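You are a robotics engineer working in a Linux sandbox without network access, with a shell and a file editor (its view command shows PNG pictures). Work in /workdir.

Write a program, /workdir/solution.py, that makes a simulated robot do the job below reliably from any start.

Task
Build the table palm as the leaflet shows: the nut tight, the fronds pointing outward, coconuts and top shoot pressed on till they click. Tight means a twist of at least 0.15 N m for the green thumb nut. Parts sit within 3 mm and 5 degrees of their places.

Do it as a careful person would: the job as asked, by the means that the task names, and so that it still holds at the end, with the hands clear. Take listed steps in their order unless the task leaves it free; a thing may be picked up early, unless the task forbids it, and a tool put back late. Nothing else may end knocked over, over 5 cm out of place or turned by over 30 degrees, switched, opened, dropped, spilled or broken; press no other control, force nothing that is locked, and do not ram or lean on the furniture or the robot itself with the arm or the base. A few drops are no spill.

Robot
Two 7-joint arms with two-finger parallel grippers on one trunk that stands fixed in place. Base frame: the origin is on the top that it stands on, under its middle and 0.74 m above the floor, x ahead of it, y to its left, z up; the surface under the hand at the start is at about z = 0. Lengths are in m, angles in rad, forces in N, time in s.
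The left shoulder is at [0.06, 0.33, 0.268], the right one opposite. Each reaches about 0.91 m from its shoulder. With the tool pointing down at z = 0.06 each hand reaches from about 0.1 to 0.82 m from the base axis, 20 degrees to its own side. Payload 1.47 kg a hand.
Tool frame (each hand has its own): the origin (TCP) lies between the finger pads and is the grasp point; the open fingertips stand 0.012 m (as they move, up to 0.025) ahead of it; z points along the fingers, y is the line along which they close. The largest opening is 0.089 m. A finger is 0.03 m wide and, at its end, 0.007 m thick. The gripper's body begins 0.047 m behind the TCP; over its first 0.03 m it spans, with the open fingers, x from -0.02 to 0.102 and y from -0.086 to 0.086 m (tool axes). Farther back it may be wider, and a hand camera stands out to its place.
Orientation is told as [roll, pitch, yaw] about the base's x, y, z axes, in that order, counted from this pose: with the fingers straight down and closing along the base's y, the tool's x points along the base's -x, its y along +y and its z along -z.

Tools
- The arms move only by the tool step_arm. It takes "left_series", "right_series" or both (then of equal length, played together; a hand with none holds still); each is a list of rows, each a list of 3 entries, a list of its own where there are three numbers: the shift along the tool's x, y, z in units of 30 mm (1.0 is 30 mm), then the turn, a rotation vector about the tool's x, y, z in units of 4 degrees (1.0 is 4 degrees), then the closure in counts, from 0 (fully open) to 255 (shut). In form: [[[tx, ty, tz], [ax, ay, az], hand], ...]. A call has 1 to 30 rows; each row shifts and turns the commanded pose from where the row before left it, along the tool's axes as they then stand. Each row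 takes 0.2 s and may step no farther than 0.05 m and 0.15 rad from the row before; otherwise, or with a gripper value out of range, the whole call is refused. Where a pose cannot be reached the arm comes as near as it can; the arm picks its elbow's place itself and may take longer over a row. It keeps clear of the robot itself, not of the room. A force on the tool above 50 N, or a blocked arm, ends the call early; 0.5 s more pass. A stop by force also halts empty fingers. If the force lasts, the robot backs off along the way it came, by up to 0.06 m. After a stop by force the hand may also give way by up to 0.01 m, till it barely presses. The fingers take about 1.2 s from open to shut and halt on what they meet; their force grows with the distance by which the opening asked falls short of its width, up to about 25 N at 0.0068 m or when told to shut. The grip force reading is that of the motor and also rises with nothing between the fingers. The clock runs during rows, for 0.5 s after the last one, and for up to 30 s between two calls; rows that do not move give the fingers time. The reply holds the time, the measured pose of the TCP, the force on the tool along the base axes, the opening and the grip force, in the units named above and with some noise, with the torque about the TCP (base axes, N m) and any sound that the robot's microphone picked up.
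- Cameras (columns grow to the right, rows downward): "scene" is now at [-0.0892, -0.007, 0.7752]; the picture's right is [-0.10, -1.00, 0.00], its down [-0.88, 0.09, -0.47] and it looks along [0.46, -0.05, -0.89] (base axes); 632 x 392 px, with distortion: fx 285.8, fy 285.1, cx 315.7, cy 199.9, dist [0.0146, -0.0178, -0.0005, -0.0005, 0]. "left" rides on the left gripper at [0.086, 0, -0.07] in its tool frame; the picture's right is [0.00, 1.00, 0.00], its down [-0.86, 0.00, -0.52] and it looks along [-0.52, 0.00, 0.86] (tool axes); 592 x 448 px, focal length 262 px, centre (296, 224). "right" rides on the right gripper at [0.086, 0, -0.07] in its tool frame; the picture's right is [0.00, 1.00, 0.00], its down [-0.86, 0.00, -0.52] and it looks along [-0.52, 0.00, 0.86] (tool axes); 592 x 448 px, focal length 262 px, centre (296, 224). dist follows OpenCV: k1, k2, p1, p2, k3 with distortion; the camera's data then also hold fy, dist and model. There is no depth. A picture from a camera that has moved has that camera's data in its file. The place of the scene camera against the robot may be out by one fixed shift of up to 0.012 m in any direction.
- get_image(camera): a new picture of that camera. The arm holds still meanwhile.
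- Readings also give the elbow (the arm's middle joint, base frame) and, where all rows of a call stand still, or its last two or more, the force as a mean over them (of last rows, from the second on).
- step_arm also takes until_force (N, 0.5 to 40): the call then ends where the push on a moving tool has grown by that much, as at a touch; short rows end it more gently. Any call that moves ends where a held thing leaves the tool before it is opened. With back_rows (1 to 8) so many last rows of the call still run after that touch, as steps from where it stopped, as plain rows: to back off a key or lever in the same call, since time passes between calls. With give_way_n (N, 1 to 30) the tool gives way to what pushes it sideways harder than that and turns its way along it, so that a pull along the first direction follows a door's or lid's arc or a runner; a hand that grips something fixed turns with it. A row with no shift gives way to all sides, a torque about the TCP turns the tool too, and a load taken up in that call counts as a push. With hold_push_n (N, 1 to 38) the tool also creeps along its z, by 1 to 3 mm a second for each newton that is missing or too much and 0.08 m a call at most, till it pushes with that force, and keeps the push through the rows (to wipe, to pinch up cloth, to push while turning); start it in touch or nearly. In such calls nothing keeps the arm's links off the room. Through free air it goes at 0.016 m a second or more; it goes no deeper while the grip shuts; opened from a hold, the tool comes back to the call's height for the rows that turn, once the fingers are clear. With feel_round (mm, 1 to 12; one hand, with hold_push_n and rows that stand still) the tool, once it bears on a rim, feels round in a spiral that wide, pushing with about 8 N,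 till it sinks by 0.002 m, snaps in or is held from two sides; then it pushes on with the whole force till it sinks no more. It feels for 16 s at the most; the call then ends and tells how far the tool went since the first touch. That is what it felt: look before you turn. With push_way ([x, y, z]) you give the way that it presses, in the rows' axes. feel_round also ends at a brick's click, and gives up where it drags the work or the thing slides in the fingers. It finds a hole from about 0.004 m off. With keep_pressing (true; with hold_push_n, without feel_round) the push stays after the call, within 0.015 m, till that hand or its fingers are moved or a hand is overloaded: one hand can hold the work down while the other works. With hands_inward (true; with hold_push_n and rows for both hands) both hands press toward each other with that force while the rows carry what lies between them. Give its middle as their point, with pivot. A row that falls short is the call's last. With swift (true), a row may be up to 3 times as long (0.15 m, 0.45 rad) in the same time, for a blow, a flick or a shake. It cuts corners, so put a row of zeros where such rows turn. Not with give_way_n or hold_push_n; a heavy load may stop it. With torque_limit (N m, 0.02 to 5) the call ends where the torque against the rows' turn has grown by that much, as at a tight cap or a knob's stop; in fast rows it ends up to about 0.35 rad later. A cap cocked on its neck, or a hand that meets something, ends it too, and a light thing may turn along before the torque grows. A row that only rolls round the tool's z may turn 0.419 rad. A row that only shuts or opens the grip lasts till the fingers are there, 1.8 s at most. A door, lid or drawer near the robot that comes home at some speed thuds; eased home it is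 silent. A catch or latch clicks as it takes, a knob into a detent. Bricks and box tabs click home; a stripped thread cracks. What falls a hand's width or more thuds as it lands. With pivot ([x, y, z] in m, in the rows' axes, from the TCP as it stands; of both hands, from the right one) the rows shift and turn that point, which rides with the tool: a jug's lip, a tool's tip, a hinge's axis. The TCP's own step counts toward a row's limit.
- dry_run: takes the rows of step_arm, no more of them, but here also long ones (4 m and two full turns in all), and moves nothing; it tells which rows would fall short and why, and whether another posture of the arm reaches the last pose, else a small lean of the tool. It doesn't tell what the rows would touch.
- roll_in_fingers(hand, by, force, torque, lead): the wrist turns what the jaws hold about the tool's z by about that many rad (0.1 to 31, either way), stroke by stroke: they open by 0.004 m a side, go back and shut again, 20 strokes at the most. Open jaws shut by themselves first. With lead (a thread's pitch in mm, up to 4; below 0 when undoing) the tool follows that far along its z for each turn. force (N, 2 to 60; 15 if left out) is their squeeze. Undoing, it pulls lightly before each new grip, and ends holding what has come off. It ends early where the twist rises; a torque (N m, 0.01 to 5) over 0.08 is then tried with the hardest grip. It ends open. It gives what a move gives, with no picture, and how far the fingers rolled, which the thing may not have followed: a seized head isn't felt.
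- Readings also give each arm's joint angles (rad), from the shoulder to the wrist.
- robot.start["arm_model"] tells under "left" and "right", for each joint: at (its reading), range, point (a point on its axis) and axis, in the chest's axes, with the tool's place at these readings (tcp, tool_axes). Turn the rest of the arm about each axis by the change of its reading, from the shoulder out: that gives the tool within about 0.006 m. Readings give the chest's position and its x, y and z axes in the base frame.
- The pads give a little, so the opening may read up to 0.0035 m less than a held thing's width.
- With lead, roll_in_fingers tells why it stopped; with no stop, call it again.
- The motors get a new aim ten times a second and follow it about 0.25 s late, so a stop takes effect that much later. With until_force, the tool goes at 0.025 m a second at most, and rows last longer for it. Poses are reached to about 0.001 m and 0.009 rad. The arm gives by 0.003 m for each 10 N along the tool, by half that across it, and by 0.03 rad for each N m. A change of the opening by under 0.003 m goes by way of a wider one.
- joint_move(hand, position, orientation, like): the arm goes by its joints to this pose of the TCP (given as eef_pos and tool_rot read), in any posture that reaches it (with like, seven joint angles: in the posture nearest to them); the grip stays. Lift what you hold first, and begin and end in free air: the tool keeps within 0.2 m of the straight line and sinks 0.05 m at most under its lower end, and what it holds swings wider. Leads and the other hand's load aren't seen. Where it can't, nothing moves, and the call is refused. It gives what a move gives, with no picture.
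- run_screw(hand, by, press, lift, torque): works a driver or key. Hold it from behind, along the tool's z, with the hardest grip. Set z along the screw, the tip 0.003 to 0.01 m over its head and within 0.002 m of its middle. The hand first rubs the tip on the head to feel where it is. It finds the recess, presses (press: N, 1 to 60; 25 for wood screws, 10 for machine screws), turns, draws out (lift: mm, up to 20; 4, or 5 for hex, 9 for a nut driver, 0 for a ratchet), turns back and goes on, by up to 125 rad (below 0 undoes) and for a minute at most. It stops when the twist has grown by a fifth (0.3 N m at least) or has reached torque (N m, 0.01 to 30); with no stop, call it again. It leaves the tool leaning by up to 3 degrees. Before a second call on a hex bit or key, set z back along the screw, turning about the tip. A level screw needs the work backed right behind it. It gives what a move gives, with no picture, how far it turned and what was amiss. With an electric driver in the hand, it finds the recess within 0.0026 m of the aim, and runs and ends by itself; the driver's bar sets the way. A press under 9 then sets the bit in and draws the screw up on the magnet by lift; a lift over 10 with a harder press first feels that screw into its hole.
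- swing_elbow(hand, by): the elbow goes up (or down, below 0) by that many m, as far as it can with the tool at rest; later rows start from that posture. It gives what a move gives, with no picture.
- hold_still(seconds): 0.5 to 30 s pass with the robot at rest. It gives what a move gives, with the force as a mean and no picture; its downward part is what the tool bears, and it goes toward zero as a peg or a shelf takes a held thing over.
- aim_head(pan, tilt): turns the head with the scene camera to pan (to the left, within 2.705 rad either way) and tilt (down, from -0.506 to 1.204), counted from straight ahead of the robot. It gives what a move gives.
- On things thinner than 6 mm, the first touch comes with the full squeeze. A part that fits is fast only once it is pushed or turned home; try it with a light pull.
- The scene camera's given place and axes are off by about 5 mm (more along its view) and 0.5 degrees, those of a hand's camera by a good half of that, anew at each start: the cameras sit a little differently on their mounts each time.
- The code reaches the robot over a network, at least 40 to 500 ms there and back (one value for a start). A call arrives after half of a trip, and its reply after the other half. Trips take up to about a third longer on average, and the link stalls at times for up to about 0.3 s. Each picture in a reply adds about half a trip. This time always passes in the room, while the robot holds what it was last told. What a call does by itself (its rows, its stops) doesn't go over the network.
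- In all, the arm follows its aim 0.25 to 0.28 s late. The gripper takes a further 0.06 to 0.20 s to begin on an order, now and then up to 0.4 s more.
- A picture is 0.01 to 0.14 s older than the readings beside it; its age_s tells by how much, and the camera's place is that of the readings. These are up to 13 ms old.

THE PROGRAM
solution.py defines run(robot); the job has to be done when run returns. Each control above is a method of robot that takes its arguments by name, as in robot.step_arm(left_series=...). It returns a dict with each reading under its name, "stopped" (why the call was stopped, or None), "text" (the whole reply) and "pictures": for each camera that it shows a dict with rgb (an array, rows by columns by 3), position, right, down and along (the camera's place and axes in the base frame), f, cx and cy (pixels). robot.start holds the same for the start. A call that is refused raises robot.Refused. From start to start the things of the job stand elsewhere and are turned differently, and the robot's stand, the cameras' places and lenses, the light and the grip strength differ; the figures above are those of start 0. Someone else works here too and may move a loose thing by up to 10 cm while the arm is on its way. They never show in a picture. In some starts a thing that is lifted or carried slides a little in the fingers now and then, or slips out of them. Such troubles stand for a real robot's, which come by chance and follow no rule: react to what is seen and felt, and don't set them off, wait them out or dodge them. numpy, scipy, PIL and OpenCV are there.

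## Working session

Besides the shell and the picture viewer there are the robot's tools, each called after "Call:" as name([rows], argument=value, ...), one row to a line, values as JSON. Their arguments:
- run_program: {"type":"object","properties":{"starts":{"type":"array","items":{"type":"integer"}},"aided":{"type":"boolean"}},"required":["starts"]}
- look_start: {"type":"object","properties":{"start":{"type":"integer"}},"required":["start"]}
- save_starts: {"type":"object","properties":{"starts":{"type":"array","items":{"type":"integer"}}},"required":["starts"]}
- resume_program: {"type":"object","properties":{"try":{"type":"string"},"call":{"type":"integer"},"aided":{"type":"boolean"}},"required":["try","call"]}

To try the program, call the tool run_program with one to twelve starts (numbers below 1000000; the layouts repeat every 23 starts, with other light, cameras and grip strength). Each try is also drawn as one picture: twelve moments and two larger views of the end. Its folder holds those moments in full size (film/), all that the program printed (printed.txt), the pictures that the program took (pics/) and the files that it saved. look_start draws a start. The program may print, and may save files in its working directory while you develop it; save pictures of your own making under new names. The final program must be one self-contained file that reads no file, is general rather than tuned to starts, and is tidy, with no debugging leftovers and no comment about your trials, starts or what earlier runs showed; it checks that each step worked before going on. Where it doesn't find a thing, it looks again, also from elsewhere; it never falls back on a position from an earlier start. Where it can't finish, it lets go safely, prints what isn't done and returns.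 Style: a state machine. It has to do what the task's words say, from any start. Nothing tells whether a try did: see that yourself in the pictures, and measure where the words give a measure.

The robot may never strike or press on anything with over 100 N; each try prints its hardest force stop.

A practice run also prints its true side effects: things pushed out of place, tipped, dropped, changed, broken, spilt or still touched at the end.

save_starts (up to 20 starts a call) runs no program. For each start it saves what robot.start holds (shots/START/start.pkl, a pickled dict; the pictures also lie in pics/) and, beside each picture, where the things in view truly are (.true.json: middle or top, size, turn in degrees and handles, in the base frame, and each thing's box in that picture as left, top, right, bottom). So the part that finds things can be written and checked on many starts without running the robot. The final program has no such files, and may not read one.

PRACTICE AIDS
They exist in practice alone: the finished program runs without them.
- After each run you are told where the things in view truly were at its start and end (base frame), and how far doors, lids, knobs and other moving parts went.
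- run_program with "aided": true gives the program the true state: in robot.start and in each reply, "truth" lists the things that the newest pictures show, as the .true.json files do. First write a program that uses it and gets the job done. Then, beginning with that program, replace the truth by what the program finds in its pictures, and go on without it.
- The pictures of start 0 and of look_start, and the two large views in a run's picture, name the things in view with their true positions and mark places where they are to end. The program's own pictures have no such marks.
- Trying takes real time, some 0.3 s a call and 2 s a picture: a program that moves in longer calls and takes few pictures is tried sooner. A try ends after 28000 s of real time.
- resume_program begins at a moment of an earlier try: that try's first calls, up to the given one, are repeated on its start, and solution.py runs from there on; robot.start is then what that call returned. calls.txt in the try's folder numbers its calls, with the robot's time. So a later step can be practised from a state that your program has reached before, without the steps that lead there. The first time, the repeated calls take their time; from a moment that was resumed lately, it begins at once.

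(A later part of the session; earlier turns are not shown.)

```bash
cd /workdir/dev; sed -n 1,300p src/m_job.py
```

```text
# ---------------------------------------------------------------- the job

PATIENCE = 30
HOVER = 30 * MM
PECKS = sorted(((2.0 * MM * (x + y % 2 / 2), 1.5 * MM * y) for x in range(-2, 3) for y in range(-2, 3)),
               key=lambda peck: np.hypot(peck[0], 1.3 * peck[1]))[:19]
RACK_WEIGHT = 0.5


def wobbling(tool, pivot, sway):
    """Poses in which a tool rises by a tab's length while it rocks about a pivot."""
    return [shift(z=0.5 * MM * row) @ pivot @ turn(sway * np.sin(row * 36 * DEG), sway * np.sin(row * 72 * DEG))
            @ inverse(pivot) @ tool for row in range(1, 31)]


class Job:
    """The state machine: each state is a method that gives the next one."""

    def __init__(self, robot):
        self.robot = robot
        self.arms = [Arm(robot, side) for side in ("left", "right")]
        self.table = Table(self.arms)
        self.leads, self.clues, self.surveys = [], [], 0
        self.part, self.seats, self.views, self.step = None, [], [], None
        self.arm = self.hold = None
        self.most_built = self.fruitless = 0
        self.tight = self.inspected = False
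        self.palm, self.troubles = "unsure", []

    def run(self):
        state = self.wake
        state = dev_restore(self) or state  #D
        while state:
            try:
                dev_state(self, state)  #D
                state = state()
            except Exception as trouble:
                dev_trouble(self, trouble)  #D
                self.troubles.append(f"{state.__name__}: {trouble}")
                self.fruitless += 1
                state = self.recover if self.fruitless < PATIENCE + 6 else None
        self.report()

    def report(self):
        undone = {shape.name: count - len(self.table.those("built", shape)) for shape, count in KIT.items()}
        undone = [f"{count} {name} not built in" for name, count in undone.items() if count]
        undone += ["nut not tight"] * (not self.tight)
        print(f"Not done: {', '.join(undone)}. Troubles: {self.troubles[-3:]}" if undone else "The palm is built.")

    # ---- getting about

    def use(self, arm):
        """Makes this arm the working one and parks the other."""
        self.table.park(self.table.other(arm))
        self.arm = arm

    def travel(self, arm, goal):
        load = self.hold.load(self.part.shape) if self.hold and arm is self.arm else None
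        path = self.table.way_to(arm, goal, self.table.relief(), load)
        if path is None:
            raise Setback("no way there")
        if spoilt(arm.play(path, settle=2)):
            raise Setback("stopped on the way")

    def nearest_arm(self, place):
        return min(self.arms, key=lambda arm: abs(norm(place[:2] - arm.shoulder[:2]) - 0.42) - 0.1 * (arm is self.arm))

    def pictures(self, target, radius, count, arm=None, apart=60 * DEG):
        """Close pictures of a thing from different sides, by the other arm if this one can't take them."""
        arm, views = arm or self.nearest_arm(target), []
        for hand in (arm, self.table.other(arm)):
            if len(views) < count:
                self.use(hand)
                looks = self.table.views_of(hand, target, radius, 0.11 + 0.6 * radius, apart)
                views += itertools.islice(looks, count - len(views))
        return views

    # ---- finding things

    def wake(self):
        """Raises both hands and learns how their cameras sit."""
        before = {arm: View(self.robot.start["pictures"][arm.side], arm) for arm in self.arms}
        play_together({arm: straight(arm.aim, frame([*arm.aim[:2, 3], SURVEY_HEIGHT], arm.aim[:3, :3]))
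                       for arm in self.arms}, 2)
        for arm in self.arms:
            calibrate(arm, [before[arm], arm.look()])
        return self.survey

    def survey(self):
        """Scans the whole table for the parts that are lacking."""
        for arm in self.arms if self.surveys else ():
            self.table.park(arm)
        trios, unmapped = survey(self.arms, SURVEYS[self.surveys % len(SURVEYS)]), not self.table.parts
        self.surveys, self.fruitless = self.surveys + 1, self.fruitless + 2 * (not unmapped)
        self.table.forget_strangers()
        play_together({arm: arm.arc(arm.parking) for arm in self.arms})
        dev_lock()  #D
        scans = [Scan(trio) for trio in trios]
        if unmapped:
            self.table.map_clutter(scans)
        self.leads += find_parts(scans, self.table.lacking(), self.table.parts, self.table.relief())
        self.follow_leads()
        if unmapped:
            self.table.map_clutter(scans)
        return self.choose

    def follow_leads(self):
        for part in best_of(self.leads, self.table.lacking(), self.table.parts):
            log("found", part.shape.name, round(part.score, 2), (part.middle * 1000).round(), "tilt %.0f" % (angle_between(part.pose[:3, 2], UP) / DEG))  #D
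            self.leads.remove(part)
            self.table.admit(part)

    def seek(self):
        """Scans the table round the place where a part was last known to be."""
        place, lacking, scans, finds = self.clues.pop(), self.table.lacking(), [], []
        self.use(self.nearest_arm(place))
        for scan in itertools.islice(self.table.scans_of(self.arm, place), 3):
            scans.append(scan)
            finds = find_parts(scans, lacking, self.table.parts, self.table.relief())
            if sum(part.score > SURE for part in finds) >= sum(lacking.values()):
                break
        self.leads += finds
        return self.choose

    def miss(self, part, place):
        """A part is not where it should be: either it has moved, or it never was one."""
        if part.confirmed or part.score > SURE:
            self.table.parts.remove(part)
            self.clues.append(place)
        else:
            part.state = "stranger"

    def locate_palm(self):
        """Measures where the palm stands and how its highest disc is turned."""
        top = keystone(self.table)
        target = carry(top.pose, (0, 0, ROD_TOP - 0.04)) if top.shape is BASE else top.middle
        views = self.pictures(target, 0.05, 4 if top.shape is BASE else 3, self.arm, 100 * DEG)
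        if not views:
            raise Setback("no view of the palm")
        upright = shift(*top.pose[:2, 3], top.pose[2, 3] * (top.shape is not BASE)) @ turn(z=heading(top.pose[:, 0]))
        pose = disc_sighting(top.shape, upright, views)
        dev_show("palm", views, Part(top.shape, pose)); log("palm %.2f" % merit(top.shape, pose, views), (difference(pose, top.pose) * np.repeat([1000, 1 / DEG], 3)).round(1))  #D
        if merit(top.shape, pose, views) < PRESENT:
            return self.seek_palm
        move_palm(self.table, pose, 1.5 * MM)
        top.state, self.palm = "built", "measured"
        return self.choose

    def seek_palm(self):
        """Looks from well above for a palm that is not where it stood."""
        top = keystone(self.table)
        self.use(self.nearest_arm(top.middle))
        self.table.rise(self.arm)
        views = list(itertools.islice(self.table.overviews_of(self.arm, np.r_[top.pose[:2, 3], ROD_TOP]), 3))
        if not views:
            raise Setback("no view of the palm")
        score, pose = max((search(top.shape, top.middle + way, views, 0.04, [0], top.pose[2, 3])
                           for way in grid((-0.07, 0, 0.07), (-0.07, 0, 0.07), (0,))), key=first)
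        log("sought palm %.2f" % score, None if pose is None else (difference(pose, top.pose) * 1000).round(1))  #D
        self.palm = "unsure"
        if score > LIKELY:
            move_palm(self.table, shift(*(pose - top.pose)[:2, 3]) @ top.pose)
        else:
            self.miss(top, top.middle)
        return self.choose

    # ---- deciding

    def choose(self):
        """Picks the part that is next, or one that has to be moved out of the way first."""
        shape, self.step = shape_due(self.table), None
        built = len(self.table.those("built"))
        self.fruitless = 0 if built > self.most_built else self.fruitless + 1
        self.most_built = max(built, self.most_built)
        if built > DEV_LIMIT: return self.finish  #D
        if self.fruitless > PATIENCE or (shape is None and self.inspected):
            return self.finish
        if self.palm in ("unsure", "lost") and BASE not in self.table.lacking():
            return self.locate_palm if self.palm == "unsure" else self.seek_palm
        if shape in (SHOOT, None) and not self.inspected:
            return self.inspect
        if self.clues:
            return self.seek
        self.follow_leads()
        loose = self.table.those("loose", shape)
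        if not loose:
            return self.survey
        if shape is BASE:
            return self.locate_palm
        if dev_scramble(self, shape, loose): return self.locate  #D
        seats = free_seats(self.table, shape)
        if shape is FROND:
            covered = [covered_by(self.table, shape, seat) for seat in seats]
        else:
            covered = [covered_by(self.table, shape, seats[0]) if shape in (COLLAR, CROWN) else set()] * len(seats)
        options = []
        for part in loose:
            harmless = [seat for seat, parts in zip(seats, covered) if parts <= {part}]
            step = harmless and Planner(self.table, part, harmless).first_step()
            if step:
                options.append((step.cost + 0.5 * (step.arm is not self.arm) - self.urgency(part, step), part, harmless, step))
        if options:
            _, self.part, self.seats, self.step = min(options, key=first)
        else:
            self.part, self.seats = self.stumbling_block(loose, seats, set().union(*covered))
        return self.locate

    def urgency(self, part, step):
        """Parts that lie near the palm or need several holds go first, while there is most room."""
        distance = norm(part.middle[:2] - self.table.those("built", BASE)[0].middle[:2])
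        return 6 * max(1 - distance / 0.25, 0) + 5 * (step.length - 2)

    def stumbling_block(self, loose, seats, covered):
        """With no plan for any part that is due: the part to turn to instead, and its seats (none: move it away)."""
        for part in loose:
            if not part.confirmed:
                return part, seats
        neighbours = [other for other in self.table.those("loose") for part in loose
                      if 0 < norm(other.middle - part.middle) < other.shape.radius + part.shape.radius + 0.05]
        for part in [*covered, *neighbours]:
            if not part.confirmed or Planner(self.table, part).first_step():
                return part, []
        return loose[self.fruitless % len(loose)], seats

    # ---- taking a part

    def locate(self):
        part = self.part
        self.views = self.pictures(part.middle, part.shape.radius, 2, self.step and self.step.arm)
        score, pose = sighted_near(part, self.views) if self.views else (0, None)
        log("locate %.2f survey %.2f" % (score, part.score))  #D
        dev_show("locate %.2f" % score, self.views, Part(part.shape, part.pose if pose is None else pose))  #D
        if score < (LIKELY if part.confirmed or part.score > SURE else 0.32):
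            self.miss(part, part.middle)
            return self.choose
        part.pose, part.score, part.confirmed = settled(part.shape, pose, self.views), score, True
        return self.plan

    def plan(self):
        """Finds a way to the seat or, if there is none, to a better place."""
        self.step = Planner(self.table, self.part, self.seats).first_step()
        if self.step is None and len(self.seats):
            self.seats, self.step = [], Planner(self.table, self.part).first_step()
        if self.step is None:
            raise Setback(f"no way to take the {self.part.shape.name}")
        return self.take

    def take(self):
        part, step, arm = self.part, self.step, self.step.arm
        dev_step(self)  #D
        righting = inverse(part.pose) @ step.pose
        self.use(arm)
        arm.set_gap(step.hold.opening)
        self.travel(arm, shift(*step.way_out) @ step.tool)
        if norm(step.way_out) > 1.3 * STAND_OFF:
            arm.glide(shift(*STAND_OFF * unit(step.way_out)) @ step.tool, 0.01, settle=2, until_force=5)
        view = arm.look()
        log("hover %.2f" % merit(part.shape, part.pose, [view])); before = part.pose  #D
        if merit(part.shape, part.pose, [view]) < max(PRESENT, 0 if part.failures else 0.48 * part.score):
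            dev_show("gone", [view], part)  #D
            arm.glide(shift(*step.way_out) @ step.tool)
            raise Setback(f"the {part.shape.name} is not as it was seen")
        part.pose = settled(part.shape, part.pose, self.views + [view, view])
        dev_show("hover", [view], part); log("  refit", (difference(part.pose, before) * np.repeat([1000, 1 / DEG], 3)).round(1))  #D
        step.pose = part.pose @ righting
        self.grasp(step)
        part.state, self.hold = "held", step.hold
        watch_hold(part.shape, self.hold, arm.look())
        return self.lift

    def lift(self):
        """Draws the part up. If its rack comes along, sets that back and works the part out with a wobble."""
        arm, step, gripped = self.arm, self.step, self.arm.aim
        for sway in (0, 2.5 * DEG, 4 * DEG):
            path = wobbling(gripped, step.pose @ shift(z=6 * MM), sway) if sway else [gripped]
            reply = arm.play(path + straight(path[-1], shift(*step.way_out) @ gripped, 0.01))
            if spoilt(reply) or not self.hold.agrees_with(arm.gap):
                raise Setback("the part did not come up")
            if self.part.shape not in PLUGGED or arm.load() < RACK_WEIGHT:
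                self.look_at_hold()
                return self.proceed
            arm.glide(gripped, 4 * MM, until_force=4)
        self.let_go("loose", step.pose)
        raise Setback("the part sticks in its rack")

    def grasp(self, step):
        """Closes in on the part and grips it; draws back if that fails."""
        arm, hold = step.arm, step.hold
        if arm.close_in(step.tool) or norm((arm.pose - step.tool)[:3, 3]) < 2 * MM:
            arm.set_gap(SHUT)
            arm.play([arm.aim], settle=0)
            log("gap %.1f of %.1f" % (arm.gap * 1000, hold.width * 1000), (difference(arm.pose, step.tool) * 1000).round(1))  #D
            if hold.agrees_with(arm.gap):
                offset = carry(inverse(arm.pose) @ step.pose, hold.centre) - carry(inverse(hold.pose), hold.centre)
                hold.pose = hold.pose @ shift(*-offset * (1, 0, 1))
                return
            dev_show("bad grip", [arm.look()], Part(self.part.shape, step.pose))  #D
            arm.set_gap(hold.opening)
```

```bash
cd /workdir/dev; sed -n 300,580p src/m_job.py
```

```text
            arm.set_gap(hold.opening)
        arm.glide(shift(*step.way_out) @ step.tool, 0.01)
        raise Setback("the grip failed")

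    def proceed(self):
        """Decides where the held part goes next."""
        self.step = None
        if self.fruitless > PATIENCE + 2:
            return self.lower
        self.use(self.arm)
        if self.hold.failures < 2 and not self.hold.astray and self.fruitless <= PATIENCE and self.palm != "lost":
            self.step = Planner(self.table, self.part, self.seats).next_step(self.arm, self.hold)
        self.step = self.step or Planner(self.table, self.part).put_down(self.arm, self.hold)
        if self.step is None:
            return self.lower
        dev_step(self)  #D
        return {"mount": self.bring, "put down": self.put_down, "hand over": self.hand_over}[self.step.kind]

    def look_at_hold(self):
        if not self.hold.agrees_with(self.arm.gap):
            raise Setback("the part has left the fingers")
        view = self.arm.look()
        watch_hold(self.part.shape, self.hold, view)
        self.part.pose = self.arm.pose @ inverse(self.hold.pose)
        if self.hold.astray:
            raise Setback("the part has swung in the fingers")
        return view

    def let_go(self, state, pose):
        """Opens the fingers and draws them up, off the part."""
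        arm, width = self.arm, max(self.arm.gap, self.hold.width)
        arm.set_gap(min(width + NARROW, OPEN))
        self.part.state, self.part.pose, self.hold, self.inspected = state, pose, None, False
        arm.move_by(0.012 * way_up(arm.aim), 4 * MM, settle=0)
        arm.move_by(0.028 * way_up(arm.aim), settle=2)

    # ---- changing the hold

    def put_down(self):
        sag = 1.5 * self.part.shape.radius * self.hold.astray
        self.travel(self.arm, shift(z=0.025 + sag) @ self.step.tool)
        if not self.hold.astray:
            self.look_at_hold()
        if self.arm.close_in(shift(z=2 * MM) @ self.step.tool, 3):
            self.arm.move_by(-5 * MM * UP, 1 * MM, until_force=2)
        if self.height() > 22 * MM + sag:
            self.table.clutter[footprint(carry(self.step.pose, self.part.shape.corners))] = self.height()
            self.arm.move_by(0.02 * UP)
            raise Setback("something is in the way")
        self.let_go("loose", self.step.pose)
        self.part.failures.append(self.step)
        return self.choose

    def lower(self):
        """With no plan for the held part: sets it down on whatever is under it."""
        self.arm.move_by(-self.arm.aim[2, 3] * UP, 5 * MM, until_force=3)
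        self.let_go("loose", self.arm.pose @ inverse(self.hold.pose))
        return self.choose

    def hand_over(self):
        part, step, giver, taker = self.part, self.step, self.arm, self.step.arm
        self.travel(giver, step.pose @ self.hold.pose)
        self.look_at_hold()
        giver.close_in(step.pose @ self.hold.pose)
        taker.set_gap(step.hold.opening)
        in_the_way = [carry(giver.pose, solid) for solid in hand_solids(giver.gap)]
        try:
            self.travel(taker, step.tool @ shift(z=-FAR_OFF))
            views = [taker.look().without(in_the_way)]
            if spoilt(taker.glide(step.tool @ shift(z=-STAND_OFF), 0.01, settle=2, until_force=5)):
                raise Setback("the hands can't meet")
            views.append(taker.look().without(in_the_way))
            expected = giver.pose @ inverse(self.hold.pose)
            step.pose = refine(part.shape, expected, views, (0.002,) * 3 + (0.04,) * 3, WIDE_REACH)
            dev_show("meet", views, Part(part.shape, step.pose)); log("meet %.2f" % merit(part.shape, step.pose, views), (difference(step.pose, expected) * np.repeat([1000, 1 / DEG], 3)).round(1))  #D
            self.grasp(step)
        except Setback:
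            if norm(taker.aim[:3, 3] - step.tool[:3, 3]) < 0.7 * FAR_OFF:
                taker.glide(step.tool @ shift(z=-FAR_OFF))
            raise
        giver.set_gap(min(self.hold.width + WIDE, OPEN))
        self.arm, self.hold = taker, step.hold
        giver.move_by(-STAND_OFF * giver.aim[:3, 2])
        giver.move_by((STAND_OFF - FAR_OFF) * giver.aim[:3, 2], 0.03)
        self.use(taker)
        self.look_at_hold()
        return self.proceed

    # ---- building a part in

    def height(self):
        """How far the held part is over the place that it goes to."""
        return (self.arm.pose @ inverse(self.hold.pose))[2, 3] - self.step.pose[2, 3]

    def sink_to(self, height, step, force, **options):
        reply = self.arm.move_by((height - self.height()) * UP, step, until_force=force, **options)
        log("  sunk", (difference(self.arm.pose @ inverse(self.hold.pose), self.step.pose) * 1000).round(1))  #D
        if not self.hold.agrees_with(self.arm.gap):
            raise Setback("the part has left the fingers")
        return reply

    def clicked(self):
        sounds = [word for word in self.arm.heard if word in ("snap", "click", "pop")]
        return bool(sounds) and sounds[-1] != "pop"

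    def bring(self):
        """Carries the part over its seat."""
        entry = entry_height(self.part.shape, self.step.pose)
        self.travel(self.arm, shift(z=entry + HOVER) @ self.step.tool)
        if self.palm_has_moved(self.look_at_hold().without(self.part.solids)):
            self.fruitless += 1
            return self.proceed
        self.arm.heard = []
        if not self.arm.close_in(shift(z=entry + 4 * MM) @ self.step.tool):
            return self.back_out
        return self.enter

    def palm_has_moved(self, view):
        """Checks that the palm stands as it did, and follows it if it has slid or turned."""
        top = keystone(self.table)
        pose = disc_sighting(top.shape, top.pose, [view])
        score, change = merit(top.shape, pose, [view]), difference(pose, top.pose)
        log("target %.2f/%.2f" % (score, merit(top.shape, top.pose, [view])), (change * np.repeat([1000, 1 / DEG], 3)).round(1)); dev_show("target", [view], Part(top.shape, pose))  #D
        if 0 < score < PRESENT and self.palm != "measured":
            self.palm, self.step = "lost", None
            raise Setback("the palm is not where it stood")
        slid = norm(change[:2]) > 3 * MM and score > max(merit(top.shape, top.pose, [view]) + 0.2, 0.3)
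        unturned = frame(pose[:3, 3], top.pose[:3, :3])
        spun = (self.part.shape in (COCONUT, FROND) and abs(change[5]) > 2 * DEG and
                hole_evidence(top.shape, pose, [view]) > max(hole_evidence(top.shape, unturned, [view]) + 0.12, 0.3))
        if slid or spun:
            motion = move_palm(self.table, pose if slid else frame(top.pose[:3, 3], pose[:3, :3]))
            self.seats = motion @ np.array(self.seats)
        self.palm = "seen"
        return slid or spun

    def enter(self):
        """Gets the part onto the rod or into its hole; while it meets the rim, tries again a little aside."""
        shape, arm = self.part.shape, self.arm
        entry = entry_height(shape, self.step.pose)
        inside, depth = entry - (2 * MM if shape is NUT else min(5 * MM, entry / 2)), max(entry - 0.012, -3 * MM)
        log("over seat", (difference(arm.pose @ inverse(self.hold.pose), self.step.pose) * 1000).round(1))  #D
        aside, rim = turn(z=heading(arm.aim[:, 1]) - 90 * DEG), -np.inf
        for number, peck in enumerate(PECKS if self.part.failures else PECKS[:7]):
            if number:
                lifted = shift(z=max(rim, entry) + 3 * MM - self.height()) @ arm.aim
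                tool = shift(*carry(aside, (*peck, 0))) @ self.step.tool
                arm.play([lifted, lifted, frame([*tool[:2, 3], lifted[2, 3]], tool[:3, :3])], settle=1)
            self.sink_to(depth, 1.5 * MM, 4)
            rim = max(rim, self.height())
            if inside < self.height() and (not number or self.height() < rim - 1 * MM):
                self.sink_to(depth, 1.5 * MM, 9)
            if self.height() <= inside:
                log("entered at peck", number, np.round(np.array(peck) * 1000, 1))  #D
                self.palm = "unsure" if number > 2 else self.palm
                return self.screw if shape is NUT else self.seat
        self.palm = "unsure"
        return self.back_out

    def seat(self):
        """Slides the part down and pushes it home."""
        shape, felt = self.part.shape, self.clicked()
        for _ in range(3):
            if self.height() > 9 * MM:
                self.sink_to(6 * MM, 5 * MM, 12, settle=0)
        for force in (4, 10, 20) if shape in CLICKING else (4, 10):
            if not felt or self.height() > 1.2 * MM or (shape in CLICKING and not self.clicked()):
                stopped = self.sink_to(-(2 + 0.5 * force) * MM, 1 * MM, force)["stopped"]
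                felt = stopped or self.arm.force[2] > 0.7 * force or self.clicked()
        if shape in CLICKING and not self.clicked():
            self.hold.failures += 1
            return self.back_out
        if not felt or self.height() > 3.5 * MM:
            return self.back_out
        self.let_go("built", self.step.pose @ DROOP if shape is FROND else self.step.pose)
        return self.check

    def back_out(self):
        entry = entry_height(self.part.shape, self.step.pose)
        self.arm.move_by((entry + HOVER - self.height()) * UP, 5 * MM)
        raise Setback("the part did not go in")

    def screw(self):
        """Runs the nut down in strokes with a light grip, then tightens it slowly with the hardest."""
        arm, width = self.arm, self.hold.width
        least, most = twist_range(self.table, arm)
        self.step.kind, turned, resisting = "screw", 0.0, False
        while turned < 80 and self.hold.agrees_with(arm.gap):
            twist = arm.twist
            angle = np.clip(twist - least, 0.3, 1.0 if resisting else 7.0)
            arm.move_by(-(LEAD * angle / (2 * np.pi) + 0.5 * MM) * UP, settle=0)
            reply = arm.roll(angle, 0.04 if resisting else 0.3, torque_limit=1.5 * TIGHT if resisting else 0.1)
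            turned += max(twist - arm.twist, 1.0)
            log("  stroke %.2f turned %.1f height %.1f" % (angle, turned, self.height() * 1000))  #D
            if resisting and (reply["stopped"] or abs(reply[arm.side + "_moment"][2]) > 1.2 * TIGHT):
                self.tight = True
                self.let_go("built", self.step.pose)
                return self.check
            resisting = bool(reply["stopped"]) or (turned > 50 and not resisting)
            level = max(arm.pose[2, 3], self.step.tool[2, 3])
            arm.set_gap(width + NARROW)
            start = min(max(arm.twist, least + 1.0), most) if resisting else most
            arm.roll(arm.twist - start, 0.41, settle=2)
            arm.aim = arm.pose
            arm.close_in(tool_pose((*self.step.pose[:2, 3], level), tool_angles(arm.aim)[0]))
            arm.set_gap(SHUT if resisting else width - 4 * MM)
        raise Setback("the nut does not get tight")

    # ---- checking

    def check(self):
        """Looks whether the part is in its seat. One that should have clicked and didn't is to be set in anew."""
        part, clicked = self.part, self.clicked()
        if not in_place(part, sighting(part, [self.arm.look()])) and not self.verify(part):
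            return self.choose
        if part.shape in (COLLAR, NUT):
            self.palm = "unsure"
        if part.shape in CLICKING and not clicked:
            part.state = "loose"
        return self.choose

    def verify(self, part):
        """Takes a good look at a part that should be built in; if it isn't, it is loose again."""
        views = self.pictures(part.middle, part.shape.radius, 3, self.arm)
        pose = sighting(part, views) if views else part.pose
        if in_place(part, pose):
            return True
        if pose is None:
            self.miss(part, part.middle)
        else:
            part.state, part.pose = "loose", pose
        self.palm, self.tight = "unsure", self.tight and part.shape is not NUT
        return False

    def inspect(self):
        """Looks the fronds and the top shoot over."""
        views = self.pictures(self.table.those("built", NUT)[0].middle + 0.02 * UP, 0.16, 3, self.arm, 110 * DEG)
        for part in self.table.those("built", FROND) + self.table.those("built", SHOOT):
            if views and not in_place(part, sighting(part, views)):
                self.verify(part)
        self.inspected = True
        return self.choose

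    # ---- setbacks and the end

    def recover(self):
        """Goes on with the part if it is still held; otherwise looks for it."""
        part, step, self.step = self.part, self.step, None
        if step:
            part.failures.append(step)
        if not self.hold:
            if step and part.score < SURE and [failed.kind for failed in part.failures] == ["take"] * 5:
                part.state = "stranger"
            return self.choose
        arm = self.arm
        arm.play([arm.aim] * 2, settle=0)
        kind, place = step and step.kind, arm.pose[:3, 3]
        if self.hold.agrees_with(arm.gap) and kind != "screw":
            self.hold.failures += 1
            return self.proceed
        if kind in ("mount", "screw") and norm(place[:2] - step.tool[:2, 3]) < 0.01:
            self.let_go("built", step.pose)
            return self.check
        self.let_go("loose", part.pose)
        self.miss(part, place)
        return self.choose

    def finish(self):
        for arm in self.arms:
            self.table.park(arm)
        return None


def run(robot):
    robot = Recorder(robot)  #D
    Job(robot).run()
```

```bash
cd /workdir/dev; cat src/g_terrain.py src/i_find.py
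```

```text
# ---------------------------------------------------------------- what stands on the table

CELL = 4 * MM
MAP_CORNER = np.array([-0.4, -1.15])
MAP_CELLS = (400, 575)


def cells(points):
    index = np.floor((points[..., :2] - MAP_CORNER) / CELL).astype(int)
    return np.clip(index[..., 0], 0, MAP_CELLS[0] - 1), np.clip(index[..., 1], 0, MAP_CELLS[1] - 1)


def mark_footprint(mask, points, value=1):
    outline = cv2.convexHull((((points[:, :2] - MAP_CORNER) / CELL - 0.5)[:, ::-1] * 16).astype(np.int32))
    return cv2.fillConvexPoly(mask, outline, float(value), shift=4)


def footprint(points, margin=0.0):
    """The map's cells under a convex solid."""
    return widened(mark_footprint(np.zeros(MAP_CELLS, np.uint8), points), margin) > 0


def widened(heights, margin):
    size = 2 * int(round(margin / CELL)) + 1
    return cv2.dilate(heights, cv2.getStructuringElement(cv2.MORPH_ELLIPSE, (size, size)))


class Scan:
    """What three pictures, taken side by side, show of the things' surfaces."""

    def __init__(self, views):
        self.views, self.view = views, views[0]
        self.points = surface_points(views)
        columns, rows = np.rint(self.view.project(self.points)).astype(int).T
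        self.colours = self.view.colour[rows, columns]
        self.level = np.median(np.r_[0, self.points[np.abs(self.points[:, 2]) < 0.008, 2]])
        self.heights = np.full(self.view.rgb.shape[:2], -1, np.float32)
        self.heights[rows, columns] = self.points[:, 2]

    def verdict(self, points):
        """+1 for points that this scan sees too, -1 for points that it sees through."""
        pixels = np.rint(self.view.project(points))
        near = sample(cv2.dilate(self.heights, np.ones((7, 7))) + 1, pixels) - 1
        here = sample(self.heights + 1, pixels) - 1
        tolerance = 0.008 + 0.1 * points[:, 2]
        return 1 * (np.abs(near - points[:, 2]) < tolerance) - 1 * ((here > -0.5) & (near < points[:, 2] - tolerance))

    def heights_apart_from(self, parts, others):
        """The height over each cell (NaN: not seen), without the parts and without what the other scans see through."""
        masks = np.zeros((2,) + self.heights.shape, np.uint8)
        for part in parts:
            for corners in part.solids:
                if self.view.local(corners)[:, 2].min() > 0.02:
                    self.view.paint(masks[int(corners[:, 2].max() > 0.07)], corners, 1)
        low, tall = (sample(widened(mask, 9 * CELL), self.view.project(self.points)) > 0 for mask in masks)
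        points = self.points[(self.points[:, 2] > -0.015) & ~tall & ~(low & (self.points[:, 2] < 0.08))]
        raised = points[:, 2] > 0.012
        if raised.any():
            raised[raised] = sum(other.verdict(points[raised]) for other in others) < 0
        points = points[~raised]
        heights = np.full(MAP_CELLS, -1, np.float32)
        np.maximum.at(heights, cells(points), np.maximum(points[:, 2] - self.level, 0))
        heights = np.minimum(heights, ndimage.rank_filter(heights, -3, 3))
        return np.where(heights < 0, np.nan, heights)


def tall_things(heights, unseen):
    """Things that stand high, their gaps filled. They may slope down on any side where no ground was seen."""
    tall = np.where(heights > 0.06, heights, 0)
    patches, _ = ndimage.label(widened(np.uint8(tall > 0), 5 * CELL))
    sizes = np.bincount(patches[tall > 0], minlength=patches.max() + 1)
    tall[sizes[patches] < 14] = 0
    slope = np.where(sizes[patches] > 150, tall, 0)
    distance, nearest = ndimage.distance_transform_edt(tall == 0, return_indices=True)
    nearby = np.minimum(tall[tuple(nearest)] + 1.7 * CELL * np.float32(distance), tall.max())
    for patch in np.nonzero(sizes > 150)[0]:
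        outline = footprint(MAP_CORNER + (np.argwhere((patches == patch) & (tall > 0)) + 0.5) * CELL)
        tall = np.where(outline & (tall == 0), nearby, tall)
    for _ in range(20):
        slope = np.maximum(slope, widened(slope, 2 * CELL) - 3.5 * CELL)
    ground = ndimage.uniform_filter(np.float32(~unseen & (heights < 0.011)), 5) > 0.4
    return np.where(unseen & (widened(np.uint8(ground), 5 * CELL) == 0), np.maximum(slope, tall), tall)


def low_things(heights, unseen, hidden):
    """Things that lie low. The scans show them too wide, so they are trimmed, except toward what is hidden."""
    heights = np.where(unseen, -widened(-widened(heights, 4 * CELL), 4 * CELL), heights)
    heights = np.where(hidden, 0.06, cv2.medianBlur(np.minimum(heights, 0.06), 5))
    heights = -widened(-heights, 2 * CELL)
    patches, _ = ndimage.label((heights > 0.009) & ~hidden)
    return heights * (patches > 0) * (np.bincount(patches.ravel())[patches] > 25)


class Relief:
    """Heights over the table, for keeping clear of things."""

    def __init__(self, heights, columns):
        self.heights, self.columns, self.cache = heights, columns, {}

    def clearance(self, points, margin, with_columns=True):
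        """How far the lowest of each set of points stays above whatever lies within `margin` of it."""
        key = margin, with_columns
        if key not in self.cache:
            self.cache[key] = widened(np.maximum(self.heights, self.columns * with_columns), margin)
        return (points[..., 2] - self.cache[key][cells(points)]).min(-1)

    def hand_clearance(self, poses, gap):
        fingers, body = hand_points(round(gap, 3))
        return np.minimum(self.clearance(carry(poses, fingers), CELL),
                          self.clearance(carry(poses, body), 2 * CELL) - 0.005)

    def arm_clearance(self, links):
        return self.clearance(links, 0.056, with_columns=False) - 0.056

    def open_sight(self, eyes, target, radius):
        """Whether nothing stands between each eye and a thing of this radius."""
        way = eyes - target
        steps = np.arange(radius + 0.012, 0.3, CELL)[:, None, None]
        points = target + np.minimum(steps, norm(way)[:, None]) * unit(way)
        return self.clearance(points.swapaxes(0, 1), 2 * CELL) > 0


def skin(solids, spacing):
    """Points on and in convex solids, at most about `spacing` apart."""
    points = []
    for solid in solids:
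        for corners in solid[ConvexHull(solid).simplices]:
            count = int(np.ceil(norm(corners - np.roll(corners, 1, 0)).max() / spacing))
            shares = np.array([(a, b, count - a - b) for a in range(count + 1) for b in range(count + 1 - a)]) / count
            points.append(shares @ corners)
    points = np.vstack(solids + points)
    return points[np.unique(np.rint(points / spacing), axis=0, return_index=True)[1]]


@lru_cache(maxsize=None)
def hand_outline(gap):
    return np.vstack(hand_solids(gap) + [skin(hand_solids(gap), 0.035)])


@lru_cache(maxsize=None)
def hand_points(gap):
    solids = hand_solids(gap)
    return (np.vstack([solids[0], solids[2], skin([solids[0], solids[2]], 0.006)]),
            skin([solids[1], solids[3], *solids[4:]], 0.016))


# ---------------------------------------------------------------- finding the parts

LIKELY, SURE = 0.25, 0.58
LYING = np.array([0.004, 0.004, 0.0012, 0.012, 0.012, 0.15])
ON_TABLE = np.array([0.003, 0.003, 1e-6, 1e-6, 1e-6, 0.1])
PROPPED = np.array([0.005, 0.005, 0.004, 0.2, 0.2, 0.15])


def leeway(shape):
    return PROPPED if shape is FROND else LYING


def merit(shape, pose, views):
    """How well the better of these pictures bear a pose out; the others may have something in the way."""
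    maps = [evidence(shape, pose, view.coarse(pose[:3, 3]), 4) for view in views]
    scores = sorted((scores[3:6, 3:6].max() - 0.7 * np.quantile(scores, 0.3) for scores in maps), reverse=True)
    return float(np.mean(scores[:max(2, (2 * len(scores) + 2) // 3)]))


def best_shift(shape, pose, view, radius):
    """The pose shifted level, by up to about `radius`, to where a picture bears it out best; and how well."""
    middle = carry(pose, shape.middle)
    view = view.coarse(middle)
    reach = int(np.clip(radius * view.focal / norm(view.eye - middle), 3, 40))
    scores = evidence(shape, pose, view, reach, 60)
    offset = np.array(np.unravel_index(scores.argmax(), scores.shape)[::-1]) - reach
    return scores.max(), shift(*view.on_level(view.project(middle) + offset, middle[2]) - middle) @ pose


def search(shape, place, views, radius, sides, level=0.0):
    """The merit and pose of the best fit that lies on one of these sides within `radius` of a place.

    The first picture guides the search."""
    guesses, ground = [], shift(*place[:2], level)
    for lies in (shape.lies[side] for side in sides):
        guesses += sorted((best_shift(shape, ground @ lie, views[0], radius) for lie in lies), key=first)[-2:]
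    least = max(0.28, 0.8 * max(map(first, guesses), default=0))
    coarse = [view.coarse(ground[:3, 3]) for view in views]
    poses = [refine(shape, pose, coarse, leeway(shape), (3, 2, 1.5))
             for score, pose in sorted(guesses, key=first)[-5:] if score > least]
    return max([(merit(shape, pose, views), pose) for pose in poses], key=first, default=(-np.inf, None))


def sighted_near(part, views):
    """The merit and pose of a part near where it is thought to be, on the table or not.

    Jagged edges can hold a fit fast in the wrong place, so it is also tried from a little aside."""
    shape, coarse = part.shape, [view.coarse(part.middle) for view in views]
    pose = refine(shape, part.pose, views, PROPPED)
    fits = [(merit(shape, pose, views) - 0.05, pose)]
    for side in range(len(shape.lies)):
        score, pose = search(shape, part.middle, views, 0.015, [side])
        fits.append((score - 0.03 * (side > 0) - 0.06 * (side >= len(shape.rests)), pose))
    score, pose = max(fits, key=first)
    score = merit(shape, pose, views)
    for _ in range(3):
        fits = [refine(shape, shift(*way) @ pose, coarse, PROPPED, (4, 3, 2, 1.5))
                for way in 5 * MM * np.r_[np.eye(3), -np.eye(3)]]
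        best = max(((merit(shape, fit, views), fit) for fit in fits), key=first)
        if best[0] < score + 0.04:
            break
        score, pose = best
    return score, pose


def likely_places(shape, scans):
    """Places where the scans saw something low of the shape's colour, the clearest first."""
    seen = np.zeros(MAP_CELLS, np.float32)
    for scan in scans:
        low = (scan.points[:, 2] > scan.level + 0.007) & (scan.points[:, 2] < 0.06)
        own = np.zeros(MAP_CELLS, np.float32)
        np.maximum.at(own, cells(scan.points[low]), shape.likeness(hue(scan.colours[low])))
        seen += own
    width = 0.009 if shape in (FROND, BASE) else max(0.4 * shape.radius, 0.006)
    seen = np.sqrt(seen)
    if shape is BASE:
        distance = np.hypot(*np.mgrid[-18:19, -18:19]) * CELL
        rim, inside = np.abs(distance - 0.062) < 0.006, distance < 0.046
        seen = cv2.filter2D(seen, -1, rim / rim.sum() - inside / inside.sum())
    seen = cv2.GaussianBlur(seen, (0, 0), 1 if shape is BASE else width / CELL)
    peaks = np.argwhere((seen == widened(seen, 2 * width)) & (seen > 0.16))
    return [MAP_CORNER + (peak + 0.5) * CELL for peak in sorted(peaks, key=lambda peak: -seen[tuple(peak)])]


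def clearest_views(views, place, radius, relief, count=5):
    """The pictures that show all of a place, near and with nothing in the way."""
    target = np.r_[place[:2], 0.015]
    views = [view for view in views if view.local(target)[2] > 0.05
             and view.shows(view.project(circle(radius, 0.015, 8, place))).all()]
    if not views:
        return []
    eyes = np.array([view.eye for view in views])
    costs = norm(eyes - target) + 0.1 * angle_between(eyes - target, (0, 0, 1))
    costs += 1.0 * ~relief.open_sight(eyes, target + (0, 0, 0.02), radius)
    chosen = []
    while len(chosen) < count and costs.min() < 1.0:
        best = costs.argmin()
        chosen.append(views[best])
        costs += 0.1 * (norm(eyes - eyes[best]) < 0.1)
        costs[best] = np.inf
    return chosen


def overlap(one, other):
    """Whether two parts would take up the same room."""
    if norm(one.middle[:2] - other.middle[:2]) > one.shape.radius + other.shape.radius:
        return False
    masks = one.footprint, other.footprint
    return (masks[0] & masks[1]).sum() > 0.4 * min(mask.sum() for mask in masks)


def hemmed_in(part, relief):
    """How much of the table round a part is covered: what looks like a part on or in another thing is none."""
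    own = np.uint8(part.footprint)
    round_it = widened(own, 0.02) > widened(own, 0.008)
    return np.mean(np.maximum(relief.heights, relief.columns)[round_it] > 0.009) if round_it.any() else 1.0


def find_parts(scans, wanted, known, relief):
    """Parts in these scans besides the known ones: as many of each shape as `wanted`, and two runners-up."""
    views, fits, found = [view for scan in scans for view in scan.views], [], []
    for upright in (True, False):
        for shape in wanted:
            sides = [0] if upright else range(1, len(shape.rests))
            for place in likely_places(shape, scans)[:12 if shape is BASE else 200]:
                sure = [part for part in found if part.score > SURE]
                if sum(part.shape is shape for part in sure) == wanted[shape] and not upright:
                    break
                if any(norm(part.middle[:2] - place) < part.shape.radius and part.footprint[cells(place)]
                       for part in known + sure):
                    continue
                clearest = clearest_views(views, place, min(shape.radius, 0.065), relief)
                radius = {BASE: 0.012, FROND: 0.026}.get(shape, 0.01 + 0.55 * shape.radius)
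                score, pose = search(shape, place, clearest, radius, sides) if clearest else (0, None)
                if score > LIKELY:
                    fits.append(Part(shape, grounded(shape, pose), score=score))
                    fits[-1].score -= 0.3 * max(hemmed_in(fits[-1], relief) - 0.15, 0)
                    found = best_of(fits, wanted, known)
    find_parts.fits = fits  #D
    return found + best_of(fits, dict.fromkeys(wanted, 2), known + found)


def grounded(shape, pose):
    """The pose, set on the table if it is nearly there."""
    lowest = carry(pose, shape.corners)[:, 2].min()
    return shift(z=-lowest) @ pose if lowest < 2 * MM else pose


def best_of(fits, wanted, known):
    """The best fits that leave each other room, no more of a shape than wanted."""
    chosen = []
    for part in sorted(fits, key=lambda fit: -fit.score):
        lacking = wanted.get(part.shape, 0) - sum(other.shape is part.shape for other in chosen)
        if lacking > 0 and not any(overlap(part, other) for other in known + chosen):
            chosen.append(part)
    return chosen


def settled(shape, pose, views):
    """The pose as the full pictures give it. A part that lies as it would on the bare table is laid exactly so."""
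    pose = refine(shape, pose, views, np.maximum(leeway(shape), [0, 0, 0.003, 0.05, 0.05, 0]), (3, 2, 1.5))
    if (shape is not FROND and abs(pose[2, 2]) > np.cos(6 * DEG)
            and abs(carry(pose, shape.corners)[:, 2].min()) < 3.5 * MM):
        lie = shape.resting(UPRIGHT if pose[2, 2] > 0 else UPSIDE_DOWN)
        pose = shift(*carry(pose, shape.middle)[:2]) @ turn(z=heading(pose[:, 0]) - heading(lie[:, 0])) @ lie
        pose = refine(shape, pose, views, ON_TABLE, (2, 1.5))
    sunk = max(-carry(pose, shape.corners)[:, 2].min(), 0) * (shape is not FROND)
    return shift(z=sunk / 2) @ pose
```

```bash
cd /workdir/dev; cat src/k_hold.py src/l_palm.py src/f_parts.py; cat x9.py; cat mk.sh; cat ed.py
```

```text
# ---------------------------------------------------------------- a part in the fingers, a part in its seat

IN_FINGERS = (0.003, 0.0007, 0.003, 0.02, 0.1, 0.02)
MISREAD_AT_MOST = np.array([0, 0, 4.5 * MM, 5 * DEG, 5 * DEG, 5 * DEG])
SLIDES = [np.array([x * MM, 0, z * MM, 0, tilt * DEG, 0]) for x, z, tilt in grid((-4, 0, 4), (-6, 0, 6), (-12, 0, 12))]
IN_SEAT = (0.002, 0.002, 0.003, 0.03, 0.03, 0.1)
WIDE_REACH = (8, 5, 3, 2, 1.5)
PRESENT = 0.15


def watch_hold(shape, hold, view):
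    """Brings a hold up to date from a picture of the part in the fingers.

    One picture tells little of distance and tilt, so these are read against the first picture of the hold."""
    known = view.tool @ inverse(hold.pose) @ shift(*hold.centre)
    sight, across = unit(known[:3, 3] - view.eye), view.tool[:3, 1]
    axes = np.c_[np.cross(across, sight), across, sight]
    to_base = np.kron(np.eye(2), axes)

    def moved(change):
        return nudged(known, to_base @ change) @ shift(*-hold.centre)

    def fitted(change):
        pose = refine(shape, moved(change), [view], IN_FINGERS, pivot=hold.centre, axes=axes)
        return merit(shape, pose, [view]), difference(pose @ shift(*hold.centre), known) @ to_base

    misread = np.zeros(6) if hold.misread is None else hold.misread
    unmoved = merit(shape, moved(misread), [view])
    score, change = fitted(misread)
    in_view = max(unmoved, hold.merit) > 0
    if in_view and score < max(0.6 * hold.merit, 0.2):
        best = max((fitted(misread + slide) for slide in SLIDES), key=first)
        score, change = best if best[0] > max(score + 0.2, 0.75 * hold.merit) else (score, change)
    hold.astray = hold.merit > PRESENT and score < 0.35 * hold.merit
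    dev_show("hand %.2f/%.2f" % (score, unmoved), [view], Part(shape, moved(change)))  #D
    change = (change - misread) * (in_view and score > PRESENT and not hold.astray)
    log("in hand %.2f/%.2f/%.2f" % (score, unmoved, hold.merit), (change * np.repeat([1000, 1 / DEG], 3)).round(1))  #D
    if hold.misread is None:
        hold.misread, hold.merit = change * (np.abs(change) < MISREAD_AT_MOST), score
        change = change - hold.misread
    elif score < unmoved + 0.08 or (abs(change[0]) < 0.8 * MM and abs(change[4]) < 2 * DEG):
        change = np.clip(change, -0.8 * MM, 0.8 * MM) * (1, 1, 0, 0, 0, 0)
    hold.pose = inverse(moved(change)) @ view.tool


def sighting(part, views):
    """The pose in which the pictures show a part that should be in its seat, or None if they don't show it."""
    pose = refine(part.shape, part.pose, views, IN_SEAT, WIDE_REACH)
    score = merit(part.shape, pose, views)
    log("sighting %s %.2f" % (part.shape.name, score), (difference(pose @ shift(*part.shape.middle), part.pose @ shift(*part.shape.middle)) * np.repeat([1000, 1 / DEG], 3)).round(1))  #D
    dev_show("seat %.2f" % score, views, Part(part.shape, pose))  #D
    return pose if score > PRESENT else None


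def in_place(part, pose):
    """Whether a sighted pose agrees with the part's seat. A part on the rod may have moved with the whole palm."""
    if pose is None:
        return False
    root = np.array([0, 0, 0.015])
    offset = (carry(pose, root) - carry(part.pose, root)) * ((0.4, 0.4, 1) if part.shape in STACKED else 1)
    askew = spin(inverse(part.pose) @ pose) * (1, 1, part.shape is FROND)
    return norm(offset) < 4 * MM and norm(askew) < 8 * DEG


# ---------------------------------------------------------------- the palm

BASE_TOP = 23.8 * MM
STACKED = {**dict.fromkeys(RINGS, 16 * MM), COLLAR: 30 * MM, CROWN: 26 * MM, NUT: 20 * MM}
PLUGGED = {COCONUT: 6.5 * MM, FROND: 12.2 * MM, SHOOT: 6.5 * MM}
CLICKING = (COCONUT, SHOOT)
LEAD, TIGHT = 1.25 * MM, 0.15
DROOP = shift(z=6 * MM) @ turn(y=3.5 * DEG) @ shift(z=-6 * MM)


def shape_due(table):
    return next((shape for shape, count in KIT.items() if len(table.those("built", shape)) < count), None)


def keystone(table):
    """The highest disc of the palm, which shows where the palm stands."""
    discs = [part for part in table.those("built") if part.shape in (BASE, *RINGS, COLLAR, CROWN)]
    return max(discs or table.those("loose", BASE), key=lambda part: part.pose[2, 3])


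def hole_evidence(shape, pose, views):
    """How well the pictures bear out the holes round a disc's hub."""
    total, count = 0.0, 10
    for view in views:
        points, normals, outer = shape.outline(view, pose, 2.0)
        pixels = view.project(carry(pose, points))
        rims = ~outer & view.shows(pixels) & (norm(points[:, :2]) > 0.015)
        total += rims.sum() * edge_evidence(view, None, pixels[rims], normals[rims], 1).max()
        count += rims.sum()
    return total / count


def disc_sighting(shape, pose, views):
    """The pose in which the pictures show a disc of the palm. It may have turned on the rod by any angle."""
    pose = refine(shape, pose, views, ON_TABLE, WIDE_REACH)
    if shape in (COLLAR, CROWN):
        turns = [pose @ turn(z=angle) for angle in np.arange(-shape.period / 2, shape.period / 2, 3 * DEG)]
        score, best = max(((hole_evidence(shape, other, views), other) for other in turns), key=first)
        if score > max(hole_evidence(shape, pose, views) + 0.12, 0.3):
            pose = refine(shape, best, views, ON_TABLE, (3, 2, 1.5))
    return pose


def move_palm(table, pose, play=0.0):
    """Moves the palm so that its highest disc has this pose; a shift within `play` is that disc's alone."""
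    top = keystone(table)
    way, spun = (pose - top.pose)[:2, 3], heading(pose[:, 0]) - heading(top.pose[:, 0])
    motion = shift(*top.pose[:2, 3] + way * (norm(way) > play)) @ turn(z=spun) @ shift(*-top.pose[:2, 3])
    for part in table.those("built"):
        part.pose = motion @ part.pose
    top.pose = pose
    return motion


def free_seats(table, shape):
    """The poses in which a part of this shape can be built in next."""
    spins = [turn(z=angle * DEG) for angle in range(0, 360, 15)]
    if shape is COCONUT:
        mouths = [table.those("built", COLLAR)[0].pose @ shift(*socket) @ spun for socket in SOCKETS for spun in spins]
    elif shape is FROND:
        mouths = [table.those("built", CROWN)[0].pose @ shift(*slot) @ turn(z=heading(slot)) for slot in SLOTS]
    else:
        height = BASE_TOP + sum(STACKED.get(part.shape, 0) for part in table.those("built"))
        mouths = [shift(*table.those("built", BASE)[0].pose[:2, 3], height) @ spun for spun in spins]
    seats = [mouth @ shift(z=-PLUGGED.get(shape, 0)) for mouth in mouths]
    return [seat for seat in seats if all(norm(seat[:3, 3] - part.pose[:3, 3]) > 0.01 for part in table.those("built", shape))]


def entry_height(shape, seat):
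    """How far over its seat a part first meets the palm."""
    return PLUGGED.get(shape, ROD_TOP - seat[2, 3])


def covered_by(table, shape, seat):
    """The loose parts that would be hard or impossible to take with a part of this shape in this seat."""
    cover = Part(shape, seat, "built")
    before = {part: Planner(table, part).ease() for part in table.those("loose")
              if norm(part.middle[:2] - cover.middle[:2]) < 0.2}
    table.parts.append(cover)
    covered = {part for part, ease in before.items() if Planner(table, part).ease() < ease}
    table.parts.remove(cover)
    return covered


def twist_range(table, arm):
    """How far either way the hand can twist about the upright line that it stands on."""
    place = arm.polar(arm.aim, arm.joints[6])
    twists = np.linspace(-2.9, 2.9, 59)
    poses = np.array([arm.from_polar(*place[:3], twist) for twist in twists])
    stretches, _ = ndimage.label(np.isfinite(table.judge(arm, poses, 0.035, table.relief(*table.those("built")))))
    nearest = np.argmin(np.abs(twists - place[3]) + 10 * (stretches == 0))
    return twists[stretches == stretches[nearest]][[0, -1]]

# ---------------------------------------------------------------- the parts (sizes in mm, z up as built in)

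UPRIGHT, UPSIDE_DOWN, ON_SIDE, IN_RACK = (0, 0, -1), (0, 0, 1), (1, 0, 0), (0.03, 0, -1)
ASLANT = [(np.sin(angle * DEG), 0, -np.cos(angle * DEG)) for angle in (20, 40, 60, 120, 140, 160)]
RACK_FLOOR = 5.5 * MM
SOCKETS, SLOTS = circle(26 * MM, 8 * MM, 3), circle(30.8 * MM, 14 * MM, 6)


def turned(*profile, corners=24):
    return lathe(*profile, corners=corners) * MM


def hole(radius, z, centre=(0, 0)):
    return circle(radius * MM, z * MM, 16, centre)


def sixfold(points):
    return [carry(turn(z=k * 60 * DEG), np.array(points) * MM) for k in range(6)]


def ring_shape(name, half_width, dot_radius, colour):
    corner = half_width / np.cos(15 * DEG)
    band = carry(turn(z=15 * DEG), turned((corner, 8), (corner, 15.6), corners=12))
    dots = carry(turn(z=15 * DEG), circle(dot_radius, 15.9, 12) * MM)
    marks = [hole(4.3, 15.7), hole(5.5, -0.1), hole(half_width - 6, -0.1)]
    return Shape(name, [np.vstack([band, turned((half_width - 6, 0))])], colour, marks, dots, 30 * DEG,
                 [UPRIGHT, UPSIDE_DOWN, ON_SIDE], ASLANT)


def frond_shape():
    tab, block = grid((-5.7, 5.7), (-1.7, 1.7), (0, 12.2)), grid((-7.9, 7.9), (-2.8, 2.8), (12.2, 33.2))
    stalk = np.vstack([grid((x,), (-1.5, 1.5), (z - 1.5, z + 1.5)) for x, z in ((7.9, 32.4), (18, 39.2))])
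    cuts = [np.array([(x, 0, z + 1.3), (x, width, z - droop), (x, -width, z - droop)]) for x, z, width, droop in (
        (18, 39.4, 1.5, 1), (34, 44.8, 12.3, 2.8), (53, 46.5, 15.7, 4.6), (72, 41.5, 12.8, 3.7), (89, 31.5, 5.1, 2.1),
        (101.5, 21.3, 1, 0))]
    solids = [tab, block, stalk] + [np.vstack(pair) for pair in zip(cuts, cuts[1:])]
    beads = np.array([(33.8, 0, 48.1), (53.2, 0, 49.5), (72.6, 0, 44.4), (89.6, 0, 34.6)])
    rests = [(0.2, 0, -0.98), IN_RACK, (-0.09, 0.37, 0.93), (-0.09, -0.37, 0.93), (0.1, 0.91, -0.39),
             (0.1, -0.91, -0.39)]
    leans = [(0.055 + 0.145 * np.cos(roll), np.sin(roll), -np.cos(roll))
             for roll in np.array([-135, -112, -90, -45, -22, 22, 45, 90, 112, 135, 180]) * DEG]
    leans += [(pitch, 0, -1) for pitch in (-0.25, 0.55)]
    return Shape("frond", [solid * MM for solid in solids], (-0.75, -0.56), [], beads * MM, 360 * DEG, rests, leans)


RINGS = [ring_shape("large ring", 25.1, 21.5, (0.34, -0.24)),
         ring_shape("medium ring", 21.1, 17.5, (0.47, -0.58)),
         ring_shape("small ring", 17.4, 13.5, (0.2, -0.67))]
BASE = Shape("base", [turned((62.3, 0), (62.3, 12), corners=36), turned((60, 12), (25, 23)),
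                      turned((4, 23), (4, 186), (3.2, 187), corners=12)], (0.08, -0.22), rests=[UPRIGHT])
COLLAR = Shape("collar", [turned((34.8, 0), (34.8, 8), corners=36), turned((10.8, 8), (10.8, 30))], (0.28, -0.2),
               [hole(4.5, 30)] + [hole(4.0, 8, socket[:2]) for socket in SOCKETS],
               period=120 * DEG, rests=[UPRIGHT, UPSIDE_DOWN, (0.675, 0, 0.737)], leans=ASLANT)
CROWN = Shape("crown", [turned((42.4, 0), (42.4, 14), corners=36), turned((14, 14), (14, 26))], (-0.75, -0.56),
              [hole(4.5, 26)] + sixfold(grid((23.4, 38.2), (-3.5, 3.5), (14,))[[0, 1, 3, 2]]),
              period=60 * DEG, rests=[UPRIGHT, UPSIDE_DOWN, (0.39, 0, 0.92)], leans=ASLANT)
NUT = Shape("nut", [turned((8.6, 0), (8.6, 6.5)), turned((12.6, 6.5), (12.6, 19), (11.6, 20))], (-0.68, -0.51),
            [hole(4.4, 20)], rests=[UPRIGHT, UPSIDE_DOWN, ON_SIDE], leans=ASLANT)
COCONUT = Shape("coconut", [turned((2.9, 0), (2.9, 6.5), corners=12),
                            turned((4.5, 6.5), (10, 10.9), (10.2, 20.5), (6.3, 25), (1, 28.2))], (0.3, -0.33),
                rests=[UPRIGHT, (0.84, 0, -0.54), ON_SIDE, (0.75, 0, 0.66)])
SHOOT = Shape("top shoot", [turned((3.5, 0), (3.5, 6.5), corners=12), turned((6.8, 6.5), (6.8, 22), (3, 25))]
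              + sixfold([(0, 0, 22), (4.9, 0, 30), (7.7, 0, 30), (6.4, 2.4, 30), (6.4, -2.4, 30), (10.8, 0, 44.6)]),
              (-0.4, -0.98), period=60 * DEG, rests=[UPRIGHT, (0.86, 0.5, -0.07), UPSIDE_DOWN], leans=ASLANT)
FROND = frond_shape()
KIT = {BASE: 1, RINGS[0]: 2, RINGS[1]: 2, RINGS[2]: 2, COLLAR: 1, COCONUT: 3, CROWN: 1, NUT: 1, FROND: 6, SHOOT: 1}
ROD_TOP = 0.187
from t36 import *
for run,call in (('029_start212',92),('029_start212',263),('029_start214',737)):
    d='/workdir/runs/'+run; J=[J for n,J,v in states(d,'choose') if n<=call][-1]; T=J.table
    r=J.robot._c[call][2]; a=J.arms[0]; a.readings=r
    print(run,call,[l for l in r['text'].split('\n') if 'stop' in l or 'lean' in l])
    q=a.postures(a.pose[None])[0]
    print(' real',a.joints,' plain',q[0].round(2),'elbow',r['left_elbow'])
    R=T.relief()
    for j in (a.joints[None],q):
        L=a.links(j)[0]; _,_,P=a.chain(j); print('  pivots',P[0,3:].round(3).tolist(),'clear %.3f'%R.arm_clearance(L[None])[0])
        print('   per point',[int(1000*R.arm_clearance(x[None,None])[0]) for x in L])
    print('  palm',T.those('built',BASE)[0].pose[:2,3])
#!/bin/bash
# mk.sh: lib.py only; mk.sh dev [extra.py]: solution.py with the development aids; mk.sh final: the clean solution.py
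cd /workdir/dev
cat src/*.py rec.py > lib.py
if [ "$1" = dev ]; then cat lib.py ${@:2} > ../solution.py; python3 -m py_compile ../solution.py; fi
if [ "$1" = final ]; then cat src/*.py | grep -v '#D$' > ../solution.py; python3 -m py_compile ../solution.py; fi
def sub(f,a,b):
    f='/workdir/dev/'+(f if f.endswith('.py') else __import__('glob').glob('/workdir/dev/src/'+f+'_*.py')[0][13:])
    s=open(f).read(); assert s.count(a)==1,(f,s.count(a),a); open(f,'w').write(s.replace(a,b))
def between(f,a,b,new):
    f='/workdir/dev/'+(f if f.endswith('.py') else __import__('glob').glob('/workdir/dev/src/'+f+'_*.py')[0][13:])
    s=open(f).read(); assert s.count(a)==1,(f,s.count(a),a); i=s.index(a); j=s.index(b,i) if b else len(s); open(f,'w').write(s[:i]+new+s[j:])
```

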